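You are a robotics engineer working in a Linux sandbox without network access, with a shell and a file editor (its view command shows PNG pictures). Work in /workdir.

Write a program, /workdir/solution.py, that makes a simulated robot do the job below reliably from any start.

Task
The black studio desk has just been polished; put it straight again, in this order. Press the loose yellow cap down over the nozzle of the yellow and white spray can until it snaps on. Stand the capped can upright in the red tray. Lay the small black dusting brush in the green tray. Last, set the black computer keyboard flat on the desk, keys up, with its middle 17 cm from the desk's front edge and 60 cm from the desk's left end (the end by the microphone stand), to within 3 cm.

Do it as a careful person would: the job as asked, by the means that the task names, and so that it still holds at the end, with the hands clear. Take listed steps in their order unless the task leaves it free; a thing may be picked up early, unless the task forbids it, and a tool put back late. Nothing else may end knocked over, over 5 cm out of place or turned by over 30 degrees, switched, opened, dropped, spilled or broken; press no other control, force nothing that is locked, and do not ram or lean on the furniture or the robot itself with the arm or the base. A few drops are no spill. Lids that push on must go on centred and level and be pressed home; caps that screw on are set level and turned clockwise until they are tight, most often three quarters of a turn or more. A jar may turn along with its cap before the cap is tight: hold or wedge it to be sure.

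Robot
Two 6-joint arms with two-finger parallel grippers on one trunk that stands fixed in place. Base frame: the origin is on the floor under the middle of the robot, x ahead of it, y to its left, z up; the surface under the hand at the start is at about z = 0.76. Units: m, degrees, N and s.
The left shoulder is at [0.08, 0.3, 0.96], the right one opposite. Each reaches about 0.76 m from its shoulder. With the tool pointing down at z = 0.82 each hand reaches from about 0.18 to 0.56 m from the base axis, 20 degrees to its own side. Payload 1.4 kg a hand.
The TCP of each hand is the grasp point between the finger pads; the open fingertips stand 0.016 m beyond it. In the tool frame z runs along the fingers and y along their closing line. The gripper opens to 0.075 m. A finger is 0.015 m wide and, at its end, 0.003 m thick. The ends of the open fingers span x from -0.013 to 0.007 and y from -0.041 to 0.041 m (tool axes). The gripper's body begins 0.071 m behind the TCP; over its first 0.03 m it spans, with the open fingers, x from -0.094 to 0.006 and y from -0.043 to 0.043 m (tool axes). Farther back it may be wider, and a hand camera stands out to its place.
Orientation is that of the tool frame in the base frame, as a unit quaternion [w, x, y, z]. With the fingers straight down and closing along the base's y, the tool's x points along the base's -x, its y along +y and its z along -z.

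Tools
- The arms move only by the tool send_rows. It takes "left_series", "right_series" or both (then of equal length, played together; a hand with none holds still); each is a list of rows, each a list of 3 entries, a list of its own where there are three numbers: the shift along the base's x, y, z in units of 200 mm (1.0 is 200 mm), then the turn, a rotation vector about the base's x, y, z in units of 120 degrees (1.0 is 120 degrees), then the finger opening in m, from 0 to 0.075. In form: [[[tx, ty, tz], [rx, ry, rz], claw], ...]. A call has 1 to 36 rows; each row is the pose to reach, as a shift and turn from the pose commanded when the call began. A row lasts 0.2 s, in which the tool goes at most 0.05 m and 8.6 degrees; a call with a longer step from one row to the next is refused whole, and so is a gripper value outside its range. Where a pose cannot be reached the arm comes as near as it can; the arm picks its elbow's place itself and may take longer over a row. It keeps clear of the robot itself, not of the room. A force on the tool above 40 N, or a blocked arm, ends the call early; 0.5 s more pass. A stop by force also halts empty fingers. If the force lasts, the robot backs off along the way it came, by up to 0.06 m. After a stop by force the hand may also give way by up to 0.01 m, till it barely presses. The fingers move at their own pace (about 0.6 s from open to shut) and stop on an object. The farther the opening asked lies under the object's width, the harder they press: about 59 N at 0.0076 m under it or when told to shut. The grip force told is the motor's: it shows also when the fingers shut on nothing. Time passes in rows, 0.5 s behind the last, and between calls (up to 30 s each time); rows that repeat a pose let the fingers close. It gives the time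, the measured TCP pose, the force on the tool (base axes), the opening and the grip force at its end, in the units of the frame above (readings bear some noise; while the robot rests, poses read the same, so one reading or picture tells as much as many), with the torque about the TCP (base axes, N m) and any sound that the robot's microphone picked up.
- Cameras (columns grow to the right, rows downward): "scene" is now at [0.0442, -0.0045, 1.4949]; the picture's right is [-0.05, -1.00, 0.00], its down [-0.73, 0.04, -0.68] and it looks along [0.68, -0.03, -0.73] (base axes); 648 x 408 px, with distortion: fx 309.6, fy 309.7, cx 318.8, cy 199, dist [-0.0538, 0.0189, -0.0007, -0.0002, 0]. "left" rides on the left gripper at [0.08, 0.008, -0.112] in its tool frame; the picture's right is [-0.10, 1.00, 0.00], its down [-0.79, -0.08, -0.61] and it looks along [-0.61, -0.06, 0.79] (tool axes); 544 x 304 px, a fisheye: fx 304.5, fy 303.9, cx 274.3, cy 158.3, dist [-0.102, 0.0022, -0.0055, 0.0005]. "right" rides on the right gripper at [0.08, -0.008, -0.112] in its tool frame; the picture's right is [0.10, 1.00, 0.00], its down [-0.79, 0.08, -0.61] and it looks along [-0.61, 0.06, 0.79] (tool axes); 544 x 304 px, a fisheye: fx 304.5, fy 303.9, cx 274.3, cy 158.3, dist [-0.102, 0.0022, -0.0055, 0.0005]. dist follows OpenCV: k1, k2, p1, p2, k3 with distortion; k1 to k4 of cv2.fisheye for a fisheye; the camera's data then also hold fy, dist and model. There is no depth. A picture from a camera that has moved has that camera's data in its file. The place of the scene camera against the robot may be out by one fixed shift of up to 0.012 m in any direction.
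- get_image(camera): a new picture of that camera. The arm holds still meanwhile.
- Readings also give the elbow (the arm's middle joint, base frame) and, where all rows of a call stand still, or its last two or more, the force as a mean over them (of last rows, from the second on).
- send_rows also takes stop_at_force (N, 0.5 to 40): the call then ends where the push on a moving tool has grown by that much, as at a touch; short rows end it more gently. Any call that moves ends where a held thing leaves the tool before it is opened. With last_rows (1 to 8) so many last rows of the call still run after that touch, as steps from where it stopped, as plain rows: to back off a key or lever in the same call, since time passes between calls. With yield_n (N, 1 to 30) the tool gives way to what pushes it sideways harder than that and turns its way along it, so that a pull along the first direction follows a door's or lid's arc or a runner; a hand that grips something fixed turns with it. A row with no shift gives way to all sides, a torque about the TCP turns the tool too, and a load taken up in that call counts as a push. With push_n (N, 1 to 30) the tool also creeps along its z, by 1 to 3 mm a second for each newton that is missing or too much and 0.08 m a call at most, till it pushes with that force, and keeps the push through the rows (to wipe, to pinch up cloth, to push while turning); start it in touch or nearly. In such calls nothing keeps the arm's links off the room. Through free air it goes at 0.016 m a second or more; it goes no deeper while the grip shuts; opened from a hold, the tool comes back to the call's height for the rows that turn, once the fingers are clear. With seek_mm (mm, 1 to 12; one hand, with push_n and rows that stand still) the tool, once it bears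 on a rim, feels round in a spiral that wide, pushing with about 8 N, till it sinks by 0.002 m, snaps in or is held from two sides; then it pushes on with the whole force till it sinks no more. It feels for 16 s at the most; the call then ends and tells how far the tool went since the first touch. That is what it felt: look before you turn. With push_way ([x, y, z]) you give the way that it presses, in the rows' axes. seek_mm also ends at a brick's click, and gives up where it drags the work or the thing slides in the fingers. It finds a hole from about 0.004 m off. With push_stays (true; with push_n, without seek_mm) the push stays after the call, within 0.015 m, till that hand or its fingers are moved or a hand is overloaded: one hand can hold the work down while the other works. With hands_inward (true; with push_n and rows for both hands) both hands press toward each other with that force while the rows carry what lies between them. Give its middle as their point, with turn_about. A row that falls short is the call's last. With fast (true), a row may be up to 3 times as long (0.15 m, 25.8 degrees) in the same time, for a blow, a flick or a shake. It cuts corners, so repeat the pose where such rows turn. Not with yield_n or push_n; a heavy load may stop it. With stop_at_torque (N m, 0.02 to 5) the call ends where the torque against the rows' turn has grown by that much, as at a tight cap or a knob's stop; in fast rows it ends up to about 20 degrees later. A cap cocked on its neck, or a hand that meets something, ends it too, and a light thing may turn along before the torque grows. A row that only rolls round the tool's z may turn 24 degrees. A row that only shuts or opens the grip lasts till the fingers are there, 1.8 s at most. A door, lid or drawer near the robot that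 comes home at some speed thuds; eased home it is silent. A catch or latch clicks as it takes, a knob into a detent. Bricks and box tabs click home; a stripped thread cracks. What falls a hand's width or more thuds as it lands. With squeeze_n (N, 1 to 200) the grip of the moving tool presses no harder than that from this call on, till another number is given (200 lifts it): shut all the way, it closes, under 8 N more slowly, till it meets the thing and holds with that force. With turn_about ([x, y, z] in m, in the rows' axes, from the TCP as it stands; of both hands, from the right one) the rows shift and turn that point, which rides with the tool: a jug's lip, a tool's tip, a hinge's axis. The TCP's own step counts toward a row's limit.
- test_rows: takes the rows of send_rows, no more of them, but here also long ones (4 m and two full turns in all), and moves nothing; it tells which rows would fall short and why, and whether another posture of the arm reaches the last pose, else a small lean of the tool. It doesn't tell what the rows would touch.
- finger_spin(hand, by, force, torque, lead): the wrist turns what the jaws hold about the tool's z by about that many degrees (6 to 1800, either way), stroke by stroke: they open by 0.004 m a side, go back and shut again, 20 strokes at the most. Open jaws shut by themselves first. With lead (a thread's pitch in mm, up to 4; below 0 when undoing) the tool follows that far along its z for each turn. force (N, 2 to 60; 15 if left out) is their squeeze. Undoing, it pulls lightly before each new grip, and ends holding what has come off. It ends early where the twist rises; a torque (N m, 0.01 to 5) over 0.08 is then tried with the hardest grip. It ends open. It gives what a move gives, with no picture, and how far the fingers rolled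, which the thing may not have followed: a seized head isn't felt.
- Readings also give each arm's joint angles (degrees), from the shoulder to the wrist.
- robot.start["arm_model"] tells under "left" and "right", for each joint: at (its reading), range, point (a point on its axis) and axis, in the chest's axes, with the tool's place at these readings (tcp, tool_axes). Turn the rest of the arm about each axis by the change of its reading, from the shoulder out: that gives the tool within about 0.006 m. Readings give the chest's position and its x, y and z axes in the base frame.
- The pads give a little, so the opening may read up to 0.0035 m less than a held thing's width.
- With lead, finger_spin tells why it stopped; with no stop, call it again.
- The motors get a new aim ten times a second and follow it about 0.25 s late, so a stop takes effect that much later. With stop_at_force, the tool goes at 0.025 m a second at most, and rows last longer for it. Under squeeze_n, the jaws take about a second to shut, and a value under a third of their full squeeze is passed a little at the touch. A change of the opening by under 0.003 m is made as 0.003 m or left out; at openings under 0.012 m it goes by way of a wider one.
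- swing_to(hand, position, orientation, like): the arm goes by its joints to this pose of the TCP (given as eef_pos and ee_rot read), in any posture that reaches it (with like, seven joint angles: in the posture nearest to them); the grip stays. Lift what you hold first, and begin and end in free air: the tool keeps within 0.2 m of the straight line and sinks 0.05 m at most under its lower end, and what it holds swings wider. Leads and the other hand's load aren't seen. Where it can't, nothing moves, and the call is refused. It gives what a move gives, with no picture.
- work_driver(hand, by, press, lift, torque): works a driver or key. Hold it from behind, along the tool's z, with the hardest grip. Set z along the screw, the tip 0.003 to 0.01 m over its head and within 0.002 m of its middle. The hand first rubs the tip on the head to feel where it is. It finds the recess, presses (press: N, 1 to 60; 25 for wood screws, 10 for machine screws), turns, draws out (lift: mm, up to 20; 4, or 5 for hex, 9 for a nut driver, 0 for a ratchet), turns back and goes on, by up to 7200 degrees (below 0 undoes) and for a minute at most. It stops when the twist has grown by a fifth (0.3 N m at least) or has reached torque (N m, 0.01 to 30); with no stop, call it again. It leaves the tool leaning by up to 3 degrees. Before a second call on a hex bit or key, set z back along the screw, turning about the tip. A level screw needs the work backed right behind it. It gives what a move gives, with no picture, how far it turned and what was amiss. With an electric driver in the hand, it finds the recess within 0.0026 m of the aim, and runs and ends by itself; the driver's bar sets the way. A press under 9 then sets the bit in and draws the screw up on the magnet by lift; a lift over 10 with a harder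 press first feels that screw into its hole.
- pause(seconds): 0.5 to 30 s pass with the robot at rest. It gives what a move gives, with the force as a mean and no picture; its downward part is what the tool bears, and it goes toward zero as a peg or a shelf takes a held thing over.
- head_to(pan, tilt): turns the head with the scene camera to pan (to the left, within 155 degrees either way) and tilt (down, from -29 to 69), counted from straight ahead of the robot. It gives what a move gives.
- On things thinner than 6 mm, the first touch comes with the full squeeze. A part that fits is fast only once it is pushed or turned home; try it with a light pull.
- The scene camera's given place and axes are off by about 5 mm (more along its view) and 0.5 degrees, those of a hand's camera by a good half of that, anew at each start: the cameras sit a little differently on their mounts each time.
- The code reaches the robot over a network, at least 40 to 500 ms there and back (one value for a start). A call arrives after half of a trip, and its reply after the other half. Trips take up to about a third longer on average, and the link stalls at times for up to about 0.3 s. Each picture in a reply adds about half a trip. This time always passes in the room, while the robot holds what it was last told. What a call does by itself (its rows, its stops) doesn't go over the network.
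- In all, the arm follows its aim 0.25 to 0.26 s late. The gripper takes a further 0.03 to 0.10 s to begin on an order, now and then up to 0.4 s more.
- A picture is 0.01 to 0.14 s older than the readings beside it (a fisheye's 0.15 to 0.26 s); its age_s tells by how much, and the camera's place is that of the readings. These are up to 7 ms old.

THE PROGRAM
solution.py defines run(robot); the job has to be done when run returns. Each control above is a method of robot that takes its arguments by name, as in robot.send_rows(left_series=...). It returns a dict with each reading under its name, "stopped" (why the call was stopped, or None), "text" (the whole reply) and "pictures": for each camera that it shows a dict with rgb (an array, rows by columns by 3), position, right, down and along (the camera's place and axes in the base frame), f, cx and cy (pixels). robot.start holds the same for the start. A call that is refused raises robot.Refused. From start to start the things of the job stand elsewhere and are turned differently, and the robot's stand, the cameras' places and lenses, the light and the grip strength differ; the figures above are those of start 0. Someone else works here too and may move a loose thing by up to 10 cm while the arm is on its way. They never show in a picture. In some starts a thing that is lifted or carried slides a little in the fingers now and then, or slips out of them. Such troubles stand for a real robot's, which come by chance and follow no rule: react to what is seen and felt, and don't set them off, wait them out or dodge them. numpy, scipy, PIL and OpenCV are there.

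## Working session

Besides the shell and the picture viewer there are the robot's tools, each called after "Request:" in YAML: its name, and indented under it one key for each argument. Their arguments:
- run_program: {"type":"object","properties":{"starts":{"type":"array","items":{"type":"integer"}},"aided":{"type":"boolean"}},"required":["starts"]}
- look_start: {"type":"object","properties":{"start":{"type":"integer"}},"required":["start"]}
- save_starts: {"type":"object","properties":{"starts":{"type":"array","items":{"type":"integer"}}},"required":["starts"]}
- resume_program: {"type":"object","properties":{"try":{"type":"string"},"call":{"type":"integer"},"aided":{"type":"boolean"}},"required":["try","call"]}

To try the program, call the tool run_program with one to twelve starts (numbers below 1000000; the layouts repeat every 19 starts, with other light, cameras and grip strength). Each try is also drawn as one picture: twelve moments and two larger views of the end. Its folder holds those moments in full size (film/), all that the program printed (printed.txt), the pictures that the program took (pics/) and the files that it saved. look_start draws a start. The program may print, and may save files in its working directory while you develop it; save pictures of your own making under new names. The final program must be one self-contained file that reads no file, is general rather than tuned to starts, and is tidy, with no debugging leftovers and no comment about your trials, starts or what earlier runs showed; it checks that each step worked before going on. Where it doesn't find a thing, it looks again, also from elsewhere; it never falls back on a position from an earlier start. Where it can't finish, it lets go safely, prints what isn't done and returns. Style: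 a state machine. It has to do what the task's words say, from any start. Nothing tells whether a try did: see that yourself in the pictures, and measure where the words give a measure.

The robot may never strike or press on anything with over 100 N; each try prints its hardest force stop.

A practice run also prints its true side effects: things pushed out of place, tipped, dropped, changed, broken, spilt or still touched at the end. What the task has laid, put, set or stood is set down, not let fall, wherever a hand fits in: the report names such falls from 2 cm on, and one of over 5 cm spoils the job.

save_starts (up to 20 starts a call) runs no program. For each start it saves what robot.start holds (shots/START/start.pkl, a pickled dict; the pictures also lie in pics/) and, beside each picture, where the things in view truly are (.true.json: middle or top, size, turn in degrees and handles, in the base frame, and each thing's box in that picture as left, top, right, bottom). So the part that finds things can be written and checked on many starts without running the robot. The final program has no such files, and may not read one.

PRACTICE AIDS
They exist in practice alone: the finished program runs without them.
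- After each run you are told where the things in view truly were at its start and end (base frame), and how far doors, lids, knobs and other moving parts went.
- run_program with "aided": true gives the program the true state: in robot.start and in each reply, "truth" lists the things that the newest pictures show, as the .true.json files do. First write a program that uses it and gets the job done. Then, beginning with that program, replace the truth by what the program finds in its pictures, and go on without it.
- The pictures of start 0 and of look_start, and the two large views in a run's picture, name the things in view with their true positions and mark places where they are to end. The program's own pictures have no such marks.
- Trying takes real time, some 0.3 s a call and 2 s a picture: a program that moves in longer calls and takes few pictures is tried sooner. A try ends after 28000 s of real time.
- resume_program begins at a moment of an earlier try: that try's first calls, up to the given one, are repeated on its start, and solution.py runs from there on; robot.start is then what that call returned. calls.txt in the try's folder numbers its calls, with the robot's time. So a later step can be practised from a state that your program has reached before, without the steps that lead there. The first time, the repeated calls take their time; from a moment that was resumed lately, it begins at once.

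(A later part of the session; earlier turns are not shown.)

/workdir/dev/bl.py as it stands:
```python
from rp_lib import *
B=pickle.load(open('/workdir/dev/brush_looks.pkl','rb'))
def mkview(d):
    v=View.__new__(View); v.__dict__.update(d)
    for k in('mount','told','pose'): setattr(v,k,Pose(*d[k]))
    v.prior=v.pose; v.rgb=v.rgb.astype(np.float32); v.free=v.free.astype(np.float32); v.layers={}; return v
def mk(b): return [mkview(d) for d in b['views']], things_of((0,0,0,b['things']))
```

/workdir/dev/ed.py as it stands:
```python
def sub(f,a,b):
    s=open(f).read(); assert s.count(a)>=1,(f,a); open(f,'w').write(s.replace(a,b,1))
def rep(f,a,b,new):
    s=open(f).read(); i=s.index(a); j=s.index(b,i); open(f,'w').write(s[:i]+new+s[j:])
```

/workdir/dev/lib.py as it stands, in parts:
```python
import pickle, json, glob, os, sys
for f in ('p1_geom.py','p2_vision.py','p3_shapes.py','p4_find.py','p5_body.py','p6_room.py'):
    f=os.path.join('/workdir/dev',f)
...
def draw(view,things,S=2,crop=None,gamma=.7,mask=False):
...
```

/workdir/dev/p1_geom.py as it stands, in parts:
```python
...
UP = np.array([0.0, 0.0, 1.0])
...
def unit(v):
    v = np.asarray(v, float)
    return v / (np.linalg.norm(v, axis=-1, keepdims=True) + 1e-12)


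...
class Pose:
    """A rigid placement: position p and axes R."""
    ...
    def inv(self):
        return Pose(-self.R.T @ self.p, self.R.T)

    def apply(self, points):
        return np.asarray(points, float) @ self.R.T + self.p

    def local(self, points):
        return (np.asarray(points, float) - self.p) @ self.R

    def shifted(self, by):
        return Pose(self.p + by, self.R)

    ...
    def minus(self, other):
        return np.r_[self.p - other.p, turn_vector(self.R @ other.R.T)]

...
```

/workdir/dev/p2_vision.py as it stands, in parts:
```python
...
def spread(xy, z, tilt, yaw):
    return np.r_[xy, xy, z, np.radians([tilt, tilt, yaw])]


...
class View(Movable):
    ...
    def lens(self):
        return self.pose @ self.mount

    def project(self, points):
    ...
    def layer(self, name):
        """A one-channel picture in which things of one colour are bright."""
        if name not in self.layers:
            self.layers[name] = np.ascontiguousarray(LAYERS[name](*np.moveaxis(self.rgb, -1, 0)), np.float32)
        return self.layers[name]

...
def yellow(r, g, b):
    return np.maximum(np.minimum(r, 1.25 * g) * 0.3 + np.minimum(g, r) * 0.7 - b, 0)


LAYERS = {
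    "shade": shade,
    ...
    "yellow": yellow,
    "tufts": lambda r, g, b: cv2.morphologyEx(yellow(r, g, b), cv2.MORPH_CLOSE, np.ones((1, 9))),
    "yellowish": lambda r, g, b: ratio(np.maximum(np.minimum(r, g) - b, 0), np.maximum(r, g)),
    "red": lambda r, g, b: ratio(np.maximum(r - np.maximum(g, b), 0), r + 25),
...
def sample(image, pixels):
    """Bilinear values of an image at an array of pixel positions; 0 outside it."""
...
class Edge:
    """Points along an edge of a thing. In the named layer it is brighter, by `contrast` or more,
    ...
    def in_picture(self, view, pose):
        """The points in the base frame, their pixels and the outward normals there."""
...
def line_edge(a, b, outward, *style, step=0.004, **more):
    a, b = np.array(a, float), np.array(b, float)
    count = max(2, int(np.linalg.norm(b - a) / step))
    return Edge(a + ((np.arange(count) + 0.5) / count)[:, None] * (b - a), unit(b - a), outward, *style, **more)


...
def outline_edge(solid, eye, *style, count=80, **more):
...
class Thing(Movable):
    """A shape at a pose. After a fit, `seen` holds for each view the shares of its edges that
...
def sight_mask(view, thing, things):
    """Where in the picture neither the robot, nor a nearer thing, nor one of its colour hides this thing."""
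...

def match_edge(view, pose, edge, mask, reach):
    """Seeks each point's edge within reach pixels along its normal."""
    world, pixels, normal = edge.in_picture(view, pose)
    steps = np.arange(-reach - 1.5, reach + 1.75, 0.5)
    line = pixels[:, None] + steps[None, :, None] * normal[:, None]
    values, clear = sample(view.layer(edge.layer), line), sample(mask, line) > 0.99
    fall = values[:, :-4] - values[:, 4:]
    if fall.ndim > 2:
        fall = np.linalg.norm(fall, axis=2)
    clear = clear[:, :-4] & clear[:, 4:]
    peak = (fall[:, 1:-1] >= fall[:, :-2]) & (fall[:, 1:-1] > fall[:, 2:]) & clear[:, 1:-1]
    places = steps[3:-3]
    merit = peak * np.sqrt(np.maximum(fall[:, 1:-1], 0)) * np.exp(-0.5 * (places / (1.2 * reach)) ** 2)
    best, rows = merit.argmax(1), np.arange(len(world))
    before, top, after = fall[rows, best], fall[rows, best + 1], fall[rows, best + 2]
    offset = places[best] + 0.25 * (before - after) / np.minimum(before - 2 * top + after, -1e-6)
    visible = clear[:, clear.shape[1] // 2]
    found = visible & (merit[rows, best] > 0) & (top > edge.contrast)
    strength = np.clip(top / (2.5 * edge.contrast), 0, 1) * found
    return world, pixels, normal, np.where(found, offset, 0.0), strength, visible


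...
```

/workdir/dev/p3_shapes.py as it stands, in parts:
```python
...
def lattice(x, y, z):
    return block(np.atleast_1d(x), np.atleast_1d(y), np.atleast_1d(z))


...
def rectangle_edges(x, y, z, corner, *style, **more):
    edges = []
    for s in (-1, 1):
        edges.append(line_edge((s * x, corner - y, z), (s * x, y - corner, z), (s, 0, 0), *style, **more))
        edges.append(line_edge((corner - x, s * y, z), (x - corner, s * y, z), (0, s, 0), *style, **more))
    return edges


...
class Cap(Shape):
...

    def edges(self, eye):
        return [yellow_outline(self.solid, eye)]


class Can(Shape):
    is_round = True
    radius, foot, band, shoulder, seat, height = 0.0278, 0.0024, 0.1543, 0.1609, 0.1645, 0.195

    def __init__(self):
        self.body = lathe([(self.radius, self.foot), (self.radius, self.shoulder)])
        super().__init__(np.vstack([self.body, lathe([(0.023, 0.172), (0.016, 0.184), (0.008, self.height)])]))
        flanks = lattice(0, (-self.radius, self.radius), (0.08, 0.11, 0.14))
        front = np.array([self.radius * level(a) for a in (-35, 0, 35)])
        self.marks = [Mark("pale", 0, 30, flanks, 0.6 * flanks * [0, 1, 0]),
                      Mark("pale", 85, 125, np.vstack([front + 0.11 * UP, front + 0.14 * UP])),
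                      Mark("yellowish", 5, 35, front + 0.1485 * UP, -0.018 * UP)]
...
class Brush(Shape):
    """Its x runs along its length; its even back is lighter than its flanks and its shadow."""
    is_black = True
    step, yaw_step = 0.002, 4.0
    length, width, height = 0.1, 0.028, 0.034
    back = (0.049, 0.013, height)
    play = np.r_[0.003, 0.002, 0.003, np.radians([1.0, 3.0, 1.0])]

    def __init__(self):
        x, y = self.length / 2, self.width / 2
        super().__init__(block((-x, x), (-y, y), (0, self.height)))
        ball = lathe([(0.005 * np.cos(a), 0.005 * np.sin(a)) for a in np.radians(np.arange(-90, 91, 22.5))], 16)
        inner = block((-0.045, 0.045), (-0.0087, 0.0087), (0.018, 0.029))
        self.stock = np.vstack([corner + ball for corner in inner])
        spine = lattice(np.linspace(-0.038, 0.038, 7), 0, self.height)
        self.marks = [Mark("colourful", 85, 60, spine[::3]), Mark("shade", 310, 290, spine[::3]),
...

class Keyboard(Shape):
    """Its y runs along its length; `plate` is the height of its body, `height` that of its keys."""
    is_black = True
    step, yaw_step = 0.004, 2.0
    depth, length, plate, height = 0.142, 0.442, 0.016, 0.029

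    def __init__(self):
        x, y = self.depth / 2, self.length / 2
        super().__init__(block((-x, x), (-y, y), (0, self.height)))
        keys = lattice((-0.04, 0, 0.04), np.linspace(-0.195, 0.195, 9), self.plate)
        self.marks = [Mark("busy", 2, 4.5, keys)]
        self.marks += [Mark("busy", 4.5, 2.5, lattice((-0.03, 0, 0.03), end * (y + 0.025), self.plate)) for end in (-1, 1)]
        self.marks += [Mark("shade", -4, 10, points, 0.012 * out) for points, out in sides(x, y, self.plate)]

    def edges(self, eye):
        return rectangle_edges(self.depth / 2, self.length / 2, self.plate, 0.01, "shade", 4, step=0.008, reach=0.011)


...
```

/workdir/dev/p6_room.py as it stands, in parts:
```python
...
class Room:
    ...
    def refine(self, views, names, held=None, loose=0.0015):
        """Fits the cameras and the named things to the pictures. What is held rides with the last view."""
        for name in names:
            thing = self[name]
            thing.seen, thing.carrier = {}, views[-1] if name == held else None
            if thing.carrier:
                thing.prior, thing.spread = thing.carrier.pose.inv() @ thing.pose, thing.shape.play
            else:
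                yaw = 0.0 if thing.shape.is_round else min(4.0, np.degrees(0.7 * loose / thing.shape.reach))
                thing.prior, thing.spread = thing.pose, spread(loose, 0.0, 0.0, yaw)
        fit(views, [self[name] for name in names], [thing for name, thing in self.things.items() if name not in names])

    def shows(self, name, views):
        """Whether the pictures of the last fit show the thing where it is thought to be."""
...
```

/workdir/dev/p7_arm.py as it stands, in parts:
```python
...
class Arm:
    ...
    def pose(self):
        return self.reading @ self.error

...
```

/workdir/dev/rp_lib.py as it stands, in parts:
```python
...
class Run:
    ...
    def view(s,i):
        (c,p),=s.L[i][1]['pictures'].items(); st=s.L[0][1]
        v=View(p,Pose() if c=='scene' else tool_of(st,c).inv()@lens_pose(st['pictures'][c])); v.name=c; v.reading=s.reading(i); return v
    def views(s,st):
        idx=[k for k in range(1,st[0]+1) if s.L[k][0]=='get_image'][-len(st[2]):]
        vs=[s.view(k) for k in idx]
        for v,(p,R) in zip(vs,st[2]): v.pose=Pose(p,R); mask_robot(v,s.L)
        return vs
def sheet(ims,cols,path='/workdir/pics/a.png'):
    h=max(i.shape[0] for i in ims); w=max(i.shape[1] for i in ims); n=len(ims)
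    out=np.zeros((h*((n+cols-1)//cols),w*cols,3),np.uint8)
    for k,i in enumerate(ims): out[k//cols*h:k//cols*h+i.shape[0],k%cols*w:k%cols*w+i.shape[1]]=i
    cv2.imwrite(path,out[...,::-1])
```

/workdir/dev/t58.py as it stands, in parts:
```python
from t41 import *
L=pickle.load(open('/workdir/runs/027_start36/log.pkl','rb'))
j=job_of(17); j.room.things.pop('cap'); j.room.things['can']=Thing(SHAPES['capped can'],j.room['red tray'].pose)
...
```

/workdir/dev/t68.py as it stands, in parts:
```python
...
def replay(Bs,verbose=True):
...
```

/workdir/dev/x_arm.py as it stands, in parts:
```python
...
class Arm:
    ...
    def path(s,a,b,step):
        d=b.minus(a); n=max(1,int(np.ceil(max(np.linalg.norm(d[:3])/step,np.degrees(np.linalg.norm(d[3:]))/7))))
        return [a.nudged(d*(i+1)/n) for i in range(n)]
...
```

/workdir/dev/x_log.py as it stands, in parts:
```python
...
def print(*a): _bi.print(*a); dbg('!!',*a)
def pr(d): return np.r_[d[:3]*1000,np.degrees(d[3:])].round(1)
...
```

View /workdir/pics/a.png

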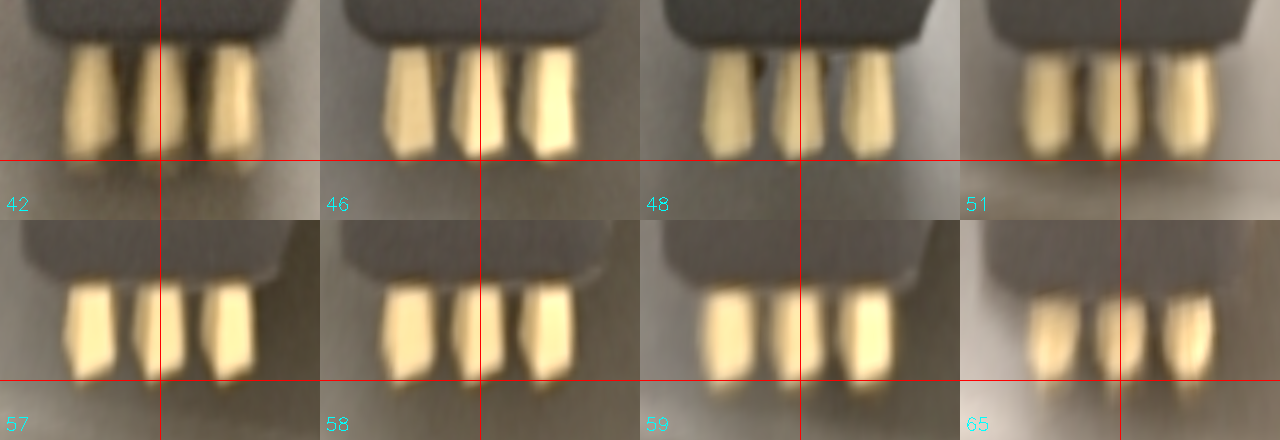

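```bash
cd /workdir/dev; cat > e_tmp.py <<'E'
from ed import *
rep('p3_shapes.py','''    def edges(self, eye):
        """Near by and end on, the tufts''','''class Keyboard''','''    def edges(self, eye):
        """From afar or from the side, the back; near by and end on, the stock and the tufts under its end."""
        if np.linalg.norm(eye) > 0.26 or abs(eye[0]) < abs(eye[1]) + 0.06:
            from_above = eye[2] > 0.8 * np.hypot(*eye[:2])
            return rectangle_edges(*self.back, 0.004, "plain", 3, step=0.003, reach=0.004) if from_above else []
        edges, x = [outline_edge(self.stock, eye, "any", 2.5, count=100, reach=0.008)], np.sign(eye[0]) * 0.045
        if eye[2] < 2.6 * abs(eye[0] - x):
            tips = lattice(x, np.add.outer((-0.007, 0, 0.007), np.linspace(-0.0008, 0.0008, 5)).ravel(), 0.0005)
            edges.append(Edge(tips, (0, 1, 0), -UP, "yellow", 6, weight=2.0, reach=0.012))
            edges += [line_edge((x, y, 0.002), (x, y, 0.006), (0, y, 0), "tufts", 6, step=0.0005, weight=2.0, reach=0.012)
                      for y in (-0.0094, 0.0094)]
        return edges


''')
E
cat ed.py; python e_tmp.py; grep -n "class Keyboard" p3_shapes.py; (ulimit -v 3000000; time timeout 400 python t68.py)
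```

```text
def sub(f,a,b):
    s=open(f).read(); assert s.count(a)>=1,(f,a); open(f,'w').write(s.replace(a,b,1))
def rep(f,a,b,new):
    s=open(f).read(); i=s.index(a); j=s.index(b,i); open(f,'w').write(s[:i]+new+s[j:])
186:class Keyboard(Shape):

02321 .00 .98 .98 .00[2,2,1°] .00[2,2,1°] .97[2,2,1°] 
02325 .94 .92 .92 .99[-1,2,-2°] .99[-0,4,-4°] .00[-0,4,-4°] 
02326 .86 .97 .89 .97[5,-0,1°] .96[6,0,3°] .96[5,-1,1°] 
02329 .91 .95 .96 .98[0,-0,-1°] .99[0,1,0°] .97[0,1,0°] 
02331 .86 .88 .96 .99[1,-1,-0°] .98[2,-2,0°] .99[2,-2,0°] 
02332 .94 .89 .90 .99[1,-4,-0°] .95[3,-5,2°] .99[2,-5,-0°] .00[2,-5,-0°] 
02335 .89 .96 .98 .00[3,1,0°] .98[3,1,0°] .93[4,5,3°] 
02337 .31! .89 .92 .96 .97[0,0,0°] .89[0,2,1°] .90[0,3,1°] 
02722 .91 .00 .98 .99[-1,-1,-1°] .99[-2,0,-1°] .97[-2,0,-1°] 
02730 .79 .86 .77 .90[-1,1,1°] .96[-0,3,2°] .96[-0,3,2°] 
02734 .19! .86 .85 .92 .00[3,-1,-0°] .92[3,-0,0°] .97[3,-1,0°] 
02736 .86 .37! 
02740 .00 .98 .93 .00[1,-1,-0°] .00[1,-1,-0°] .00[1,-1,-0°] 
02744 .85 .95 .80 .90[-1,0,0°] .91[-1,1,-0°] .91[-2,1,-0°] 
02748 .91 .96 .91 .00[1,-1,-0°] .98[0,0,-0°] .00[0,0,-0°] 
03355 .27! .92 .95 .97 .92 .97 .99 .99[0,-0,-0°] .00[1,-1,0°] .99[1,-2,1°] 
03357 .23! .92 .93 .98 .00[2,-1,0°] .97[3,2,-3°] .94[3,3,-2°] 
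03358 .83 .98 .92 .94[-1,-2,-0°] .97[-1,-2,0°] .97[-1,-2,0°] 
03360 .92 .98 .99 .00[-1,-1,-0°] .92[-0,1,1°] .00[0,-3,0°] 
03361 .73 .63! .83 .67! .86 .80 .90 .90[-2,2,-3°] .94[0,-1,0°] .00[2,-3,2°] 
03362 .65! .89 .89 .99 .94[-0,-2,-0°] .00[0,-0,-0°] .00[1,-1,-0°] 
03363 .94 .98 .89 .95[-1,-0,-1°] .99[-1,0,-0°] .99[-1,-0,-0°] 
03364 .92 .98 .98 .00[-1,1,-0°] .99[1,4,-6°] .98[0,4,-6°] .82[-5,5,-3°] .86[-6,8,-4°] .92[-7,9,-4°] .98[-7,9,-5°] .97[-5,7,1°] .99[-4,6,1°] .80[-4,6,-1°] .81[-4,8,-2°] .92[-3,8,1°] .98[-3,8,1°] .00[-3,7,3°] .00[-3,7,3°] .94 .98 .99 .99[3,-0,0°] .98[4,2,-3°] .98[4,2,-3°] .98[4,2,-3°] 
03365 .95 .95 .91 .00[-0,0,-0°] .00[-0,1,0°] .99[-1,1,-0°] 
03366 .86 .89 .72 .85 .84 .91 .92 .78 .86[-1,-1,-2°] .99[-1,2,-1°] .98[-1,2,-1°] 
03367 .89 .95 .97 .99[-0,-1,-1°] .99[-0,0,-0°] .00[-0,-0,0°] 
03373 .20! .96 .86 .96 .97 .96[1,-0,2°] .91[1,-1,2°] .99[1,-1,2°] 
 0.9157649211243395 9
real	0m42.610s
user	0m42.167s
sys	0m0.404s
```

```bash
cd /workdir/dev; cat > t69.py <<'E'
from t68 import *
ims=[]
for a in sys.argv[1:]:
    run,ks=a.split(':')
    Bs=[b for b in B if b['run'].replace('_start','')==run]; O=replay(Bs[:max(map(int,ks.split(',')))+1])
    for k in map(int,ks.split(',')):
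        b,o=Bs[k],O[k]
        (s,v),T=mk(b); v.pose=o['hand']; c=v.project(o['brush'].apply([0,0,0.02])); x0=int(np.clip(c[0]-65,0,400)); y0=int(np.clip(c[1]-120,0,84))
        ims.append(draw(v,[Thing(SH['Brush'],o['brush'])],S=1.9,crop=(x0,y0,x0+130,y0+220),mask=True,gamma=.5)[:417,:246])
sheet(ims,6)
E
python t69.py 03361:0,1,3 03362:0 03366:2,7 02736:0,1 02730:0,2 03364:6,10
```

```text
(no output)
```

View /workdir/pics/a.png

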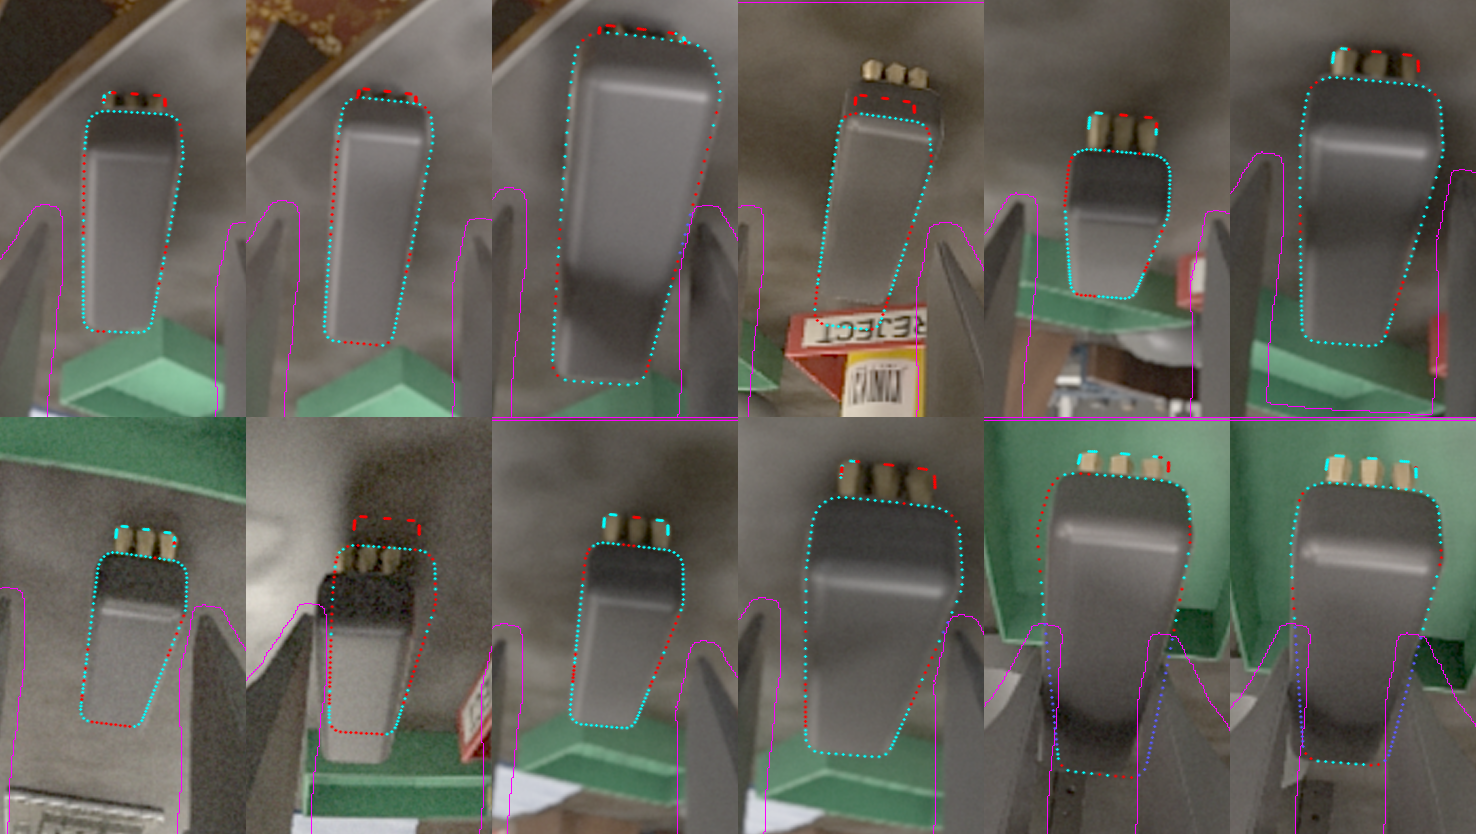

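```bash
cd /workdir/dev; cat > e_tmp.py <<'E'
from ed import *
rep('p3_shapes.py','''        edges, x = [outline_edge(self.stock''','''class Keyboard''','''        edges, x = [outline_edge(self.stock, eye, "any", 2.5, count=100, reach=0.003)], np.sign(eye[0]) * 0.045
        if eye[2] < 2.6 * abs(eye[0] - x):
            style = dict(layer="tufts", contrast=3, weight=2.0, reach=0.003, step=0.0007)
            edges.append(line_edge((x, -0.007, 0.0007), (x, 0.007, 0.0007), -UP, **style))
            edges += [line_edge((x, y, 0.002), (x, y, 0.006), (0, y, 0), **style) for y in (-0.0094, 0.0094)]
        return edges


''')
sub('p2_vision.py','''    "tufts": lambda r, g, b: cv2.morphologyEx(yellow(r, g, b), cv2.MORPH_CLOSE, np.ones((1, 9))),
''','''    "tufts": lambda r, g, b: cv2.morphologyEx(60 * np.log(r + 8) - 30 * np.log(b + 8), cv2.MORPH_CLOSE, np.ones((1, 9))),
''')
sub('p2_vision.py','''def match_edge(view''','''def falls(inside, outside):
    """By how much a layer falls from inside to outside; in a layer of colours, by how much it differs."""
    return inside - outside if inside.ndim == 2 else np.linalg.norm(inside - outside, axis=2)


def slide_onto_edges(view, thing, things, reach=0.012):
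    """Slides a thing, level, to where its edges lie best on the picture's."""
    mask, shifts = sight_mask(view, thing, things), lattice(*[np.linspace(-reach, reach, 25)] * 2, 0)
    merit = -5 * np.linalg.norm(shifts, axis=1) / reach
    for edge in thing.shape.edges(thing.pose.local(view.lens.p)):
        world, _, normal = edge.in_picture(view, thing.pose)
        pixels = view.project(world + shifts[:, None])
        fall = falls(*(sample(view.layer(edge.layer), pixels + side * normal) for side in (-2, 2)))
        merit += edge.weight * np.where(sample(mask, pixels) > 0.99, np.clip(fall / (5 * edge.contrast), 0, 1), 0.4).sum(1)
    thing.pose = thing.pose.shifted(shifts[merit.argmax()])


def match_edge(view''')
sub('p2_vision.py','''    fall = values[:, :-4] - values[:, 4:]
    if fall.ndim > 2:
        fall = np.linalg.norm(fall, axis=2)
    clear = clear[:, :-4] & clear[:, 4:]
''','''    fall, clear = falls(values[:, :-4], values[:, 4:]), clear[:, :-4] & clear[:, 4:]
''')
sub('p6_room.py','''                thing.prior, thing.spread = thing.pose, spread(loose, 0.0, 0.0, yaw)
''','''                thing.prior, thing.spread = thing.pose, spread(loose, 0.0, 0.0, yaw)
            if thing.shape.is_black and np.linalg.norm(views[-1].lens.p - thing.pose.p) < Brush.near:
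                slide_onto_edges(views[-1], thing, list(self.things.values()))
''')
sub('p3_shapes.py','np.linalg.norm(eye) > 0.26','np.linalg.norm(eye) > self.near')
sub('p3_shapes.py','''    back = (0.049, 0.013, height)
''','''    back = (0.049, 0.013, height)
    near = 0.26  # from within this distance, its outline shows
''')
E
python e_tmp.py;  (ulimit -v 3000000; time timeout 400 python t68.py)
```

```text
02321 .00 .98 .98 .00[2,2,1°] .00[2,2,1°] .96[2,2,1°] 
02325 .94 .98 .95 .98[-1,2,-2°] .00[-1,6,-4°] .98[-1,5,-4°] 
02326 .85 .94 .91 .90[5,-1,1°] .96[5,-1,1°] .98[5,-0,1°] 
02329 .91 .95 .96 .95[-0,1,-1°] .99[-1,4,-1°] .95[-1,4,-1°] 
02331 .85 .92 .97 .99[1,-1,0°] .98[1,-1,0°] .98[1,-0,0°] 
02332 .94 .86 .89 .95[1,-5,-0°] .99[1,-5,-0°] .99[1,-5,-1°] .00[1,-5,-1°] 
02335 .93 .95 .98 .00[3,0,1°] .97[3,-0,1°] .99[3,0,0°] 
02337 .26! .93 .97 .95 .99[1,-1,0°] .97[0,-0,-0°] .99[0,-1,-0°] 
02722 .95 .00 .97 .99[-1,-1,-1°] .98[-2,0,-1°] .99[-1,-0,-1°] 
02730 .83 .89 .92 .94[-1,-2,-0°] .99[-2,0,-1°] .97[-2,2,-1°] 
02734 .18! .82 .85 .89 .99[3,-1,-0°] .92[3,0,0°] .95[2,0,-0°] 
02736 .86 .51! 
02740 .00 .99 .97 .00[1,-1,-0°] .99[1,-0,-0°] .00[1,-0,-0°] 
02744 .92 .93 .85 .99[-1,0,-0°] .90[-2,1,-0°] .91[-2,1,-0°] 
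02748 .91 .98 .96 .98[0,-0,-1°] .00[-0,1,-1°] .00[-1,1,-2°] 
03355 .21! .91 .95 .97 .92 .95 .99 .00[0,-0,-0°] .00[1,-1,0°] .98[1,-1,0°] 
03357 .22! .92 .94 .99 .99[1,0,-0°] .97[2,2,-3°] .96[2,3,-3°] 
03358 .84 .95 .91 .93[-0,-3,0°] .94[-2,-0,-0°] .93[-2,0,-1°] 
03360 .94 .98 .99 .95[-1,-1,-1°] .99[-1,-0,-0°] .99[-1,-1,-1°] 
03361 .95 .63! .78 .60! .86 .79 .89 .92[-2,2,-3°] .98[0,-1,0°] .00[2,-3,2°] 
03362 .92 .89 .90 .00 .99[-0,-2,-0°] .00[-1,1,-2°] .00[-1,2,-2°] 
03363 .94 .98 .91 .96[-1,-1,-0°] .97[-2,1,-1°] .96[-1,-1,-0°] 
03364 .92 .98 .98 .00[-1,2,-1°] .98[0,5,-6°] .98[-0,5,-6°] .81[-5,4,-3°] .84[-6,7,-3°] .94[-7,9,-5°] .98[-7,10,-5°] .97[-5,8,0°] .97[-5,6,1°] .81[-3,5,-0°] .89[-5,9,-3°] .94[-4,9,1°] .96[-4,8,1°] .97[-3,8,2°] .96[-3,7,3°] .94 .97 .98 .98[4,-0,0°] .97[3,3,-3°] .98[3,3,-3°] .99[3,3,-3°] 
03365 .94 .92 .87 .00[-1,1,-0°] .99[-2,4,-1°] .00[-2,4,-1°] 
03366 .95 .96 .83 .90 .92 .91 .97 .92 .92[-0,1,-0°] .98[-1,1,-0°] .96[-1,2,-0°] 
03367 .90 .95 .97 .99[-1,-1,-1°] .95[-2,2,-1°] .00[-1,1,-1°] 
03373 .20! .96 .88 .98 .95 .96[1,-0,2°] .98[0,-0,2°] .95[-0,0,1°] 
 0.9241234902590953 8
real	0m45.575s
user	0m45.339s
sys	0m0.364s
```

```bash
cd /workdir/dev; python t69.py 03361:1,2,3,5 02736:1 02325:4; python - <<'E'
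import sys; sys.path.insert(0,'/workdir/dev')
from t68 import *
for run in ('033_start61','027_start36'):
    Bs=[b for b in B if b['run']==run]
    for b,o in zip(Bs,replay(Bs)): print(b['i'],pr(o['err'].minus(Pose())),(o['brush'].p*1000).round(1),round(o['brush'].yaw,1),(o['hand'].p*1000).round(), pr((Pose(*b['views'][1]['told']).inv()@Pose(*b['views'][1]['pose'])).minus(Pose())))
E
```

```text
124 [ 0.1  1.  -0.6 -1.9 -0.2  1.8] [ 296.5 -260.9  760. ] -49.5 [ 272. -227.  830.] [ 0.3  0.9  0.6 -2.  -0.5  1.8]
136 [11.2  2.8 -1.  -2.4 -0.6  3.6] [ 298.8 -264.2  760. ] -50.6 [ 268. -224.  835.] [-0.5  3.6 -0.5 -1.9 -0.3  1.8]
140 [ 5.5  2.8  1.2 -2.7 -0.9  2.6] [ 300.3 -264.8  760. ] -50.6 [ 288. -257.  813.] [-0.3  3.2 -1.9 -1.9 -0.2  1.6]
143 [ 6.   2.5 -0.7 -2.3 -1.   2.9] [ 300.7 -266.2  760. ] -51.4 [ 294. -261.  785.] [-0.5  2.6 -1.9 -2.  -0.4  1.6]
155 [-2.4  3.6 -1.6 -2.3 -0.7  1.7] [ 298.6 -259.9  760. ] -49.3 [ 284. -240.  840.] [-0.4  4.5 -2.2 -2.4 -0.9  2.1]
159 [-0.7  4.7 -3.4 -2.3 -0.6  1.8] [ 298.1 -259.3  760. ] -48.3 [ 299. -263.  817.] [-0.1  4.4 -3.1 -2.4 -0.8  1.7]
162 [-1.   3.3 -5.  -1.6  0.1  1.8] [ 297.9 -259.   760. ] -48.0 [ 297. -264.  787.] [-1.2  3.7 -2.8 -1.9 -0.3  1.8]
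166 [-1.9  6.3 -2.4 -2.  -0.3  1.8] [ 300.2 -262.4  802.4] -49.9 [ 302. -263.  831.] [-1.6  5.8 -2.3 -2.  -0.3  1.8]
170 [-1.1  1.4 -1.4 -0.9 -1.4  1.8] [ 430.9 -353.3  804.9] -1.2 [ 434. -353.  831.] [-2.   2.1 -1.9 -0.4 -1.1  2. ]
173 [-1.1  0.4 -1.9 -0.8 -1.2  1.9] [ 431.2 -354.5  793.2] -1.0 [ 436. -353.  817.] [-1.4  1.  -2.  -0.4 -1.1  2.1]
132 [ 0.9 -9.6 -9.7  2.1 -0.7 -2.6] [ 493.8 -171.2  760. ] -85.2 [ 508. -235.  821.] [  0.5  -3.9 -15.7   1.8  -2.4  -1. ]
149 [-0.3  4.3 -4.  -0.2 -0.3  0.8] [ 491.  -172.9  760. ] -84.8 [ 497. -121.  815.] [-4.1 -2.9 -7.3  0.3 -2.2 -0.6]
```

View /workdir/pics/a.png

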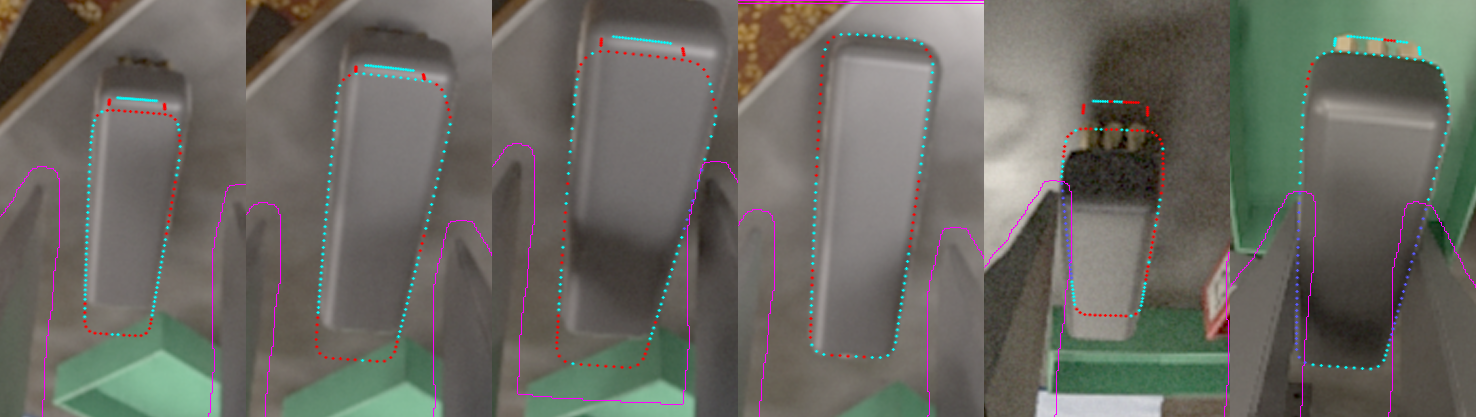

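```bash
cd /workdir/dev; cat > t70.py <<'E'
from t68 import *
O=replay(B); data=[]
for b,o in zip(B,O):
    if o['sup']>0.94:
        (s,v),T=mk(b); v.pose=o['hand']; eye=o['brush'].local(v.lens.p); e=np.sign(eye[0])
        a=np.radians(np.arange(-0,91,2.5)); ys=np.linspace(-0.007,0.007,15)
        prof=np.c_[0.045+0.005*np.cos(a),0.029+0.005*np.sin(a)]; prof=np.vstack([[(0.05,z) for z in np.arange(0.026,0.029,0.000218)],prof])
        P=np.stack(np.broadcast_arrays(prof[:,:1]*e,ys[None,:],prof[:,1:]),-1)
        px=v.project(o['brush'].apply(P)); n=unit(px[-1]-px[0])
        f=(sample(v.layer('shade'),px+n)-sample(v.layer('shade'),px-n)).mean(1)
        data.append((round(np.degrees(np.arctan2(eye[2]-0.03,abs(eye[0])-0.045))),(f.argmax()-14)*2.5,round(f.max())))
data.sort(); D=np.array(data)
for g in np.array_split(D,8): print(g[:,0].mean().round(),'angle on rounding',np.percentile(g[:,1],[10,50,90]),'fall',np.percentile(g[:,2],[10,50,90]))
E
(ulimit -v 3000000; time timeout 400 python t70.py)
```

```text
32.0 angle on rounding [18.75 30.   36.25] fall [11.  13.  16.5]
35.0 angle on rounding [35.   37.5  46.25] fall [12.  13.5 16.5]
39.0 angle on rounding [30.  42.5 50. ] fall [13. 16. 25.]
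45.0 angle on rounding [27.5  36.25 42.5 ] fall [13. 16. 21.]
48.0 angle on rounding [35.   41.25 46.25] fall [15. 16. 18.]
49.0 angle on rounding [37.5 40.  45. ] fall [14.  15.  17.5]
51.0 angle on rounding [33.5 42.5 45. ] fall [16.  17.  22.6]
59.0 angle on rounding [31.  42.5 51. ] fall [13.4 16.  17. ]
real	0m43.758s
user	0m43.584s
sys	0m0.325s
```

```bash
cd /workdir/dev; cat > e_tmp.py <<'E'
from ed import *
rep('p3_shapes.py','''    def edges(self, eye):
        """From afar or from the side''','''class Keyboard''','''    def edges(self, eye):
        """From afar or from the side, its back; near by and end on, the outline of its stock,
        the shine along its end and the tufts below."""
        if np.linalg.norm(eye) > self.near or abs(eye[0]) < abs(eye[1]) + 0.06:
            from_above = eye[2] > 0.8 * np.hypot(*eye[:2])
            return rectangle_edges(*self.back, 0.004, "plain", 3, step=0.003, reach=0.004) if from_above else []
        end = np.array([np.sign(eye[0]), 1, 1])

        def piece(a, b, outward, *style):
            return line_edge(a * end, b * end, outward * end, *style, step=0.0007, reach=0.003)

        edges = [outline_edge(self.stock, eye, "any", 2.5, count=100, reach=0.003),
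                 piece((0.0488, -0.008, 0.0322), (0.0488, 0.008, 0.0322), (1, 0, -1), "shade", 4)]
        if eye[2] < 2.4 * (abs(eye[0]) - 0.045):
            edges.append(piece((0.045, -0.007, 0.0007), (0.045, 0.007, 0.0007), -UP, "tufts", 2.5))
            edges += [piece((0.045, y, 0.002), (0.045, y, 0.006), (0, y, 0), "tufts", 2.5) for y in (-0.0094, 0.0094)]
        return edges


''')
sub('p2_vision.py','''    "tufts": lambda r, g, b: cv2.morphologyEx(60 * np.log(r + 8) - 30 * np.log(b + 8), cv2.MORPH_CLOSE, np.ones((1, 9))),
''','''    "tufts": tufts,
''')
sub('p2_vision.py','''LAYERS = {''','''def tufts(r, g, b):
    """Warmth of colour, with narrow gaps closed."""
    return cv2.morphologyEx(cv2.GaussianBlur(60 * np.log((r + 8) / (b + 8)), (0, 0), 0.8), cv2.MORPH_CLOSE, np.ones((1, 9)))


LAYERS = {''')
E
python e_tmp.py;  (ulimit -v 3000000; time timeout 400 python t68.py)
```

```text
02321 .90 .96 .97 .99[2,1,0°] .99[1,1,-0°] .97[1,1,-0°] 
02325 .88 .91 .90 .91[1,-3,1°] .00[-1,4,-4°] .00[-1,5,-4°] 
02326 .77 .88 .80 .90[3,1,-0°] .97[4,-2,0°] .93[4,-2,1°] 
02329 .85 .93 .97 .94[-0,1,-1°] .98[-1,2,-0°] .97[-1,3,-1°] 
02331 .84 .89 .91 .98[0,-0,-0°] .96[0,-1,0°] .93[0,-1,0°] 
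02332 .85 .88 .91 .93[1,-4,-1°] .96[0,-3,-0°] .95[-0,-3,-1°] .96[-0,-3,-1°] 
02335 .91 .96 .98 .99[3,0,0°] .99[2,1,0°] .99[2,1,-0°] 
02337 .31! .84 .88 .91 .96[-1,1,-0°] .96[-1,1,-0°] .98[-1,0,-0°] 
02722 .91 .99 .98 .99[-2,0,-1°] .98[-2,1,-1°] .99[-2,1,-1°] 
02730 .82 .89 .90 .87[-0,0,2°] .96[-3,3,-1°] .94[-3,4,-1°] 
02734 .24! .67 .80 .81 .89[0,2,-2°] .96[1,1,-1°] .96[1,1,-0°] 
02736 .79 .52! 
02740 .95 .93 .97 .00[1,-1,-0°] .98[1,-0,-0°] .99[1,-0,-0°] 
02744 .84 .88 .82 .88[-2,0,-1°] .96[-3,1,-0°] .94[-3,1,-0°] 
02748 .86 .95 .95 .98[0,-0,-0°] .99[-1,1,-1°] .98[-1,1,-1°] 
03355 .21! .80 .89 .97 .82 .95 .89 .94[-0,-2,-1°] .00[-0,-2,-1°] .97[-0,-2,-1°] 
03357 .22! .91 .95 .95 .99[1,1,-0°] .97[2,3,-3°] .96[2,4,-2°] 
03358 .75 .92 .92 .94[-1,-0,0°] .97[-2,-1,0°] .97[-1,-1,0°] 
03360 .99 .91 .93 .98[-0,-1,-0°] .94[-1,-1,-1°] .96[-1,-0,-1°] 
03361 .93 .84 .91 .90 .76 .80 .93 .89[-2,2,-2°] .99[0,-1,1°] .00[1,-2,1°] 
03362 .87 .88 .89 .93 .95[-0,-2,-0°] .97[-1,0,-1°] .97[-1,1,-1°] 
03363 .83 .89 .86 .95[-1,-0,-1°] .99[-2,-0,-0°] .97[-2,-1,-0°] 
03364 .90 .94 .95 .95[-2,2,-1°] .97[0,4,-6°] .99[-0,5,-6°] .86[-6,6,-4°] .86[-7,9,-4°] .88[-7,10,-5°] .88[-7,9,-5°] .92[-8,5,-4°] .93[-6,2,-2°] .87[-5,9,-3°] .87[-5,10,-3°] .90[-4,8,1°] .90[-4,8,1°] .90[-3,7,3°] .89[-3,8,2°] .95 .97 .96 .98[3,-1,0°] .00[3,2,-3°] .96[3,2,-3°] .96[3,2,-3°] 
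03365 .89 .93 .92 .96[-1,2,-0°] .00[-2,2,0°] .00[-1,2,0°] 
03366 .85 .98 .80 .91 .84 .81 .95 .91 .93[1,-1,1°] .97[-1,2,-1°] .98[-1,2,-1°] 
03367 .88 .92 .95 .97[-1,-1,-1°] .99[-2,1,-1°] .00[-1,1,-0°] 
03373 .18! .95 .77 .98 .97 .96[0,-0,2°] .99[0,-0,2°] .00[0,-1,2°] 
 0.9058356170386014 6
real	0m42.045s
user	0m41.913s
sys	0m0.294s
```

```bash
cd /workdir/dev; python t69.py 02736:1 02734:1 03358:0 02326:0 03364:6,8,9,14 03361:4,5 03373:2 03366:2;  grep -A3 -B3 'L 149' /workdir/runs/027_start36/log.txt | cut -c1-220
```

```text
   S {'desk': (343, 852, 0), 'keyboard': (467, 353, 0), 'can': (598, -182, 158), 'red tray': (588, -181, -89), 'green tray': (540, -300, -1), 'brush': (493, -171, -85)} off [ 0.051  -0.0993] spare -0.0018 -0.1430
== take_brush 145 t 202.0
  147 r [ 488 -115  824] miss [ 0.6 -7.1 -1.8 -0.4  0.2 -0.7] w48.4 the right forearm leant on something, up to 6 N
   L 149 err [-4.1 -2.9 -7.3  0.3 -2.2 -0.6]  can? [ 598 -181  760] 0.0/0.1 red? [ 588 -181  760] 0.0/0.0 gre? [ 540 -300  760] 0.0/0.1 bru? [ 493 -172  760] 1.0/0.6 
!! take_brush: the brush is not where it should be
== back_off 150 t 210.7
== survey 150 t 210.7
```

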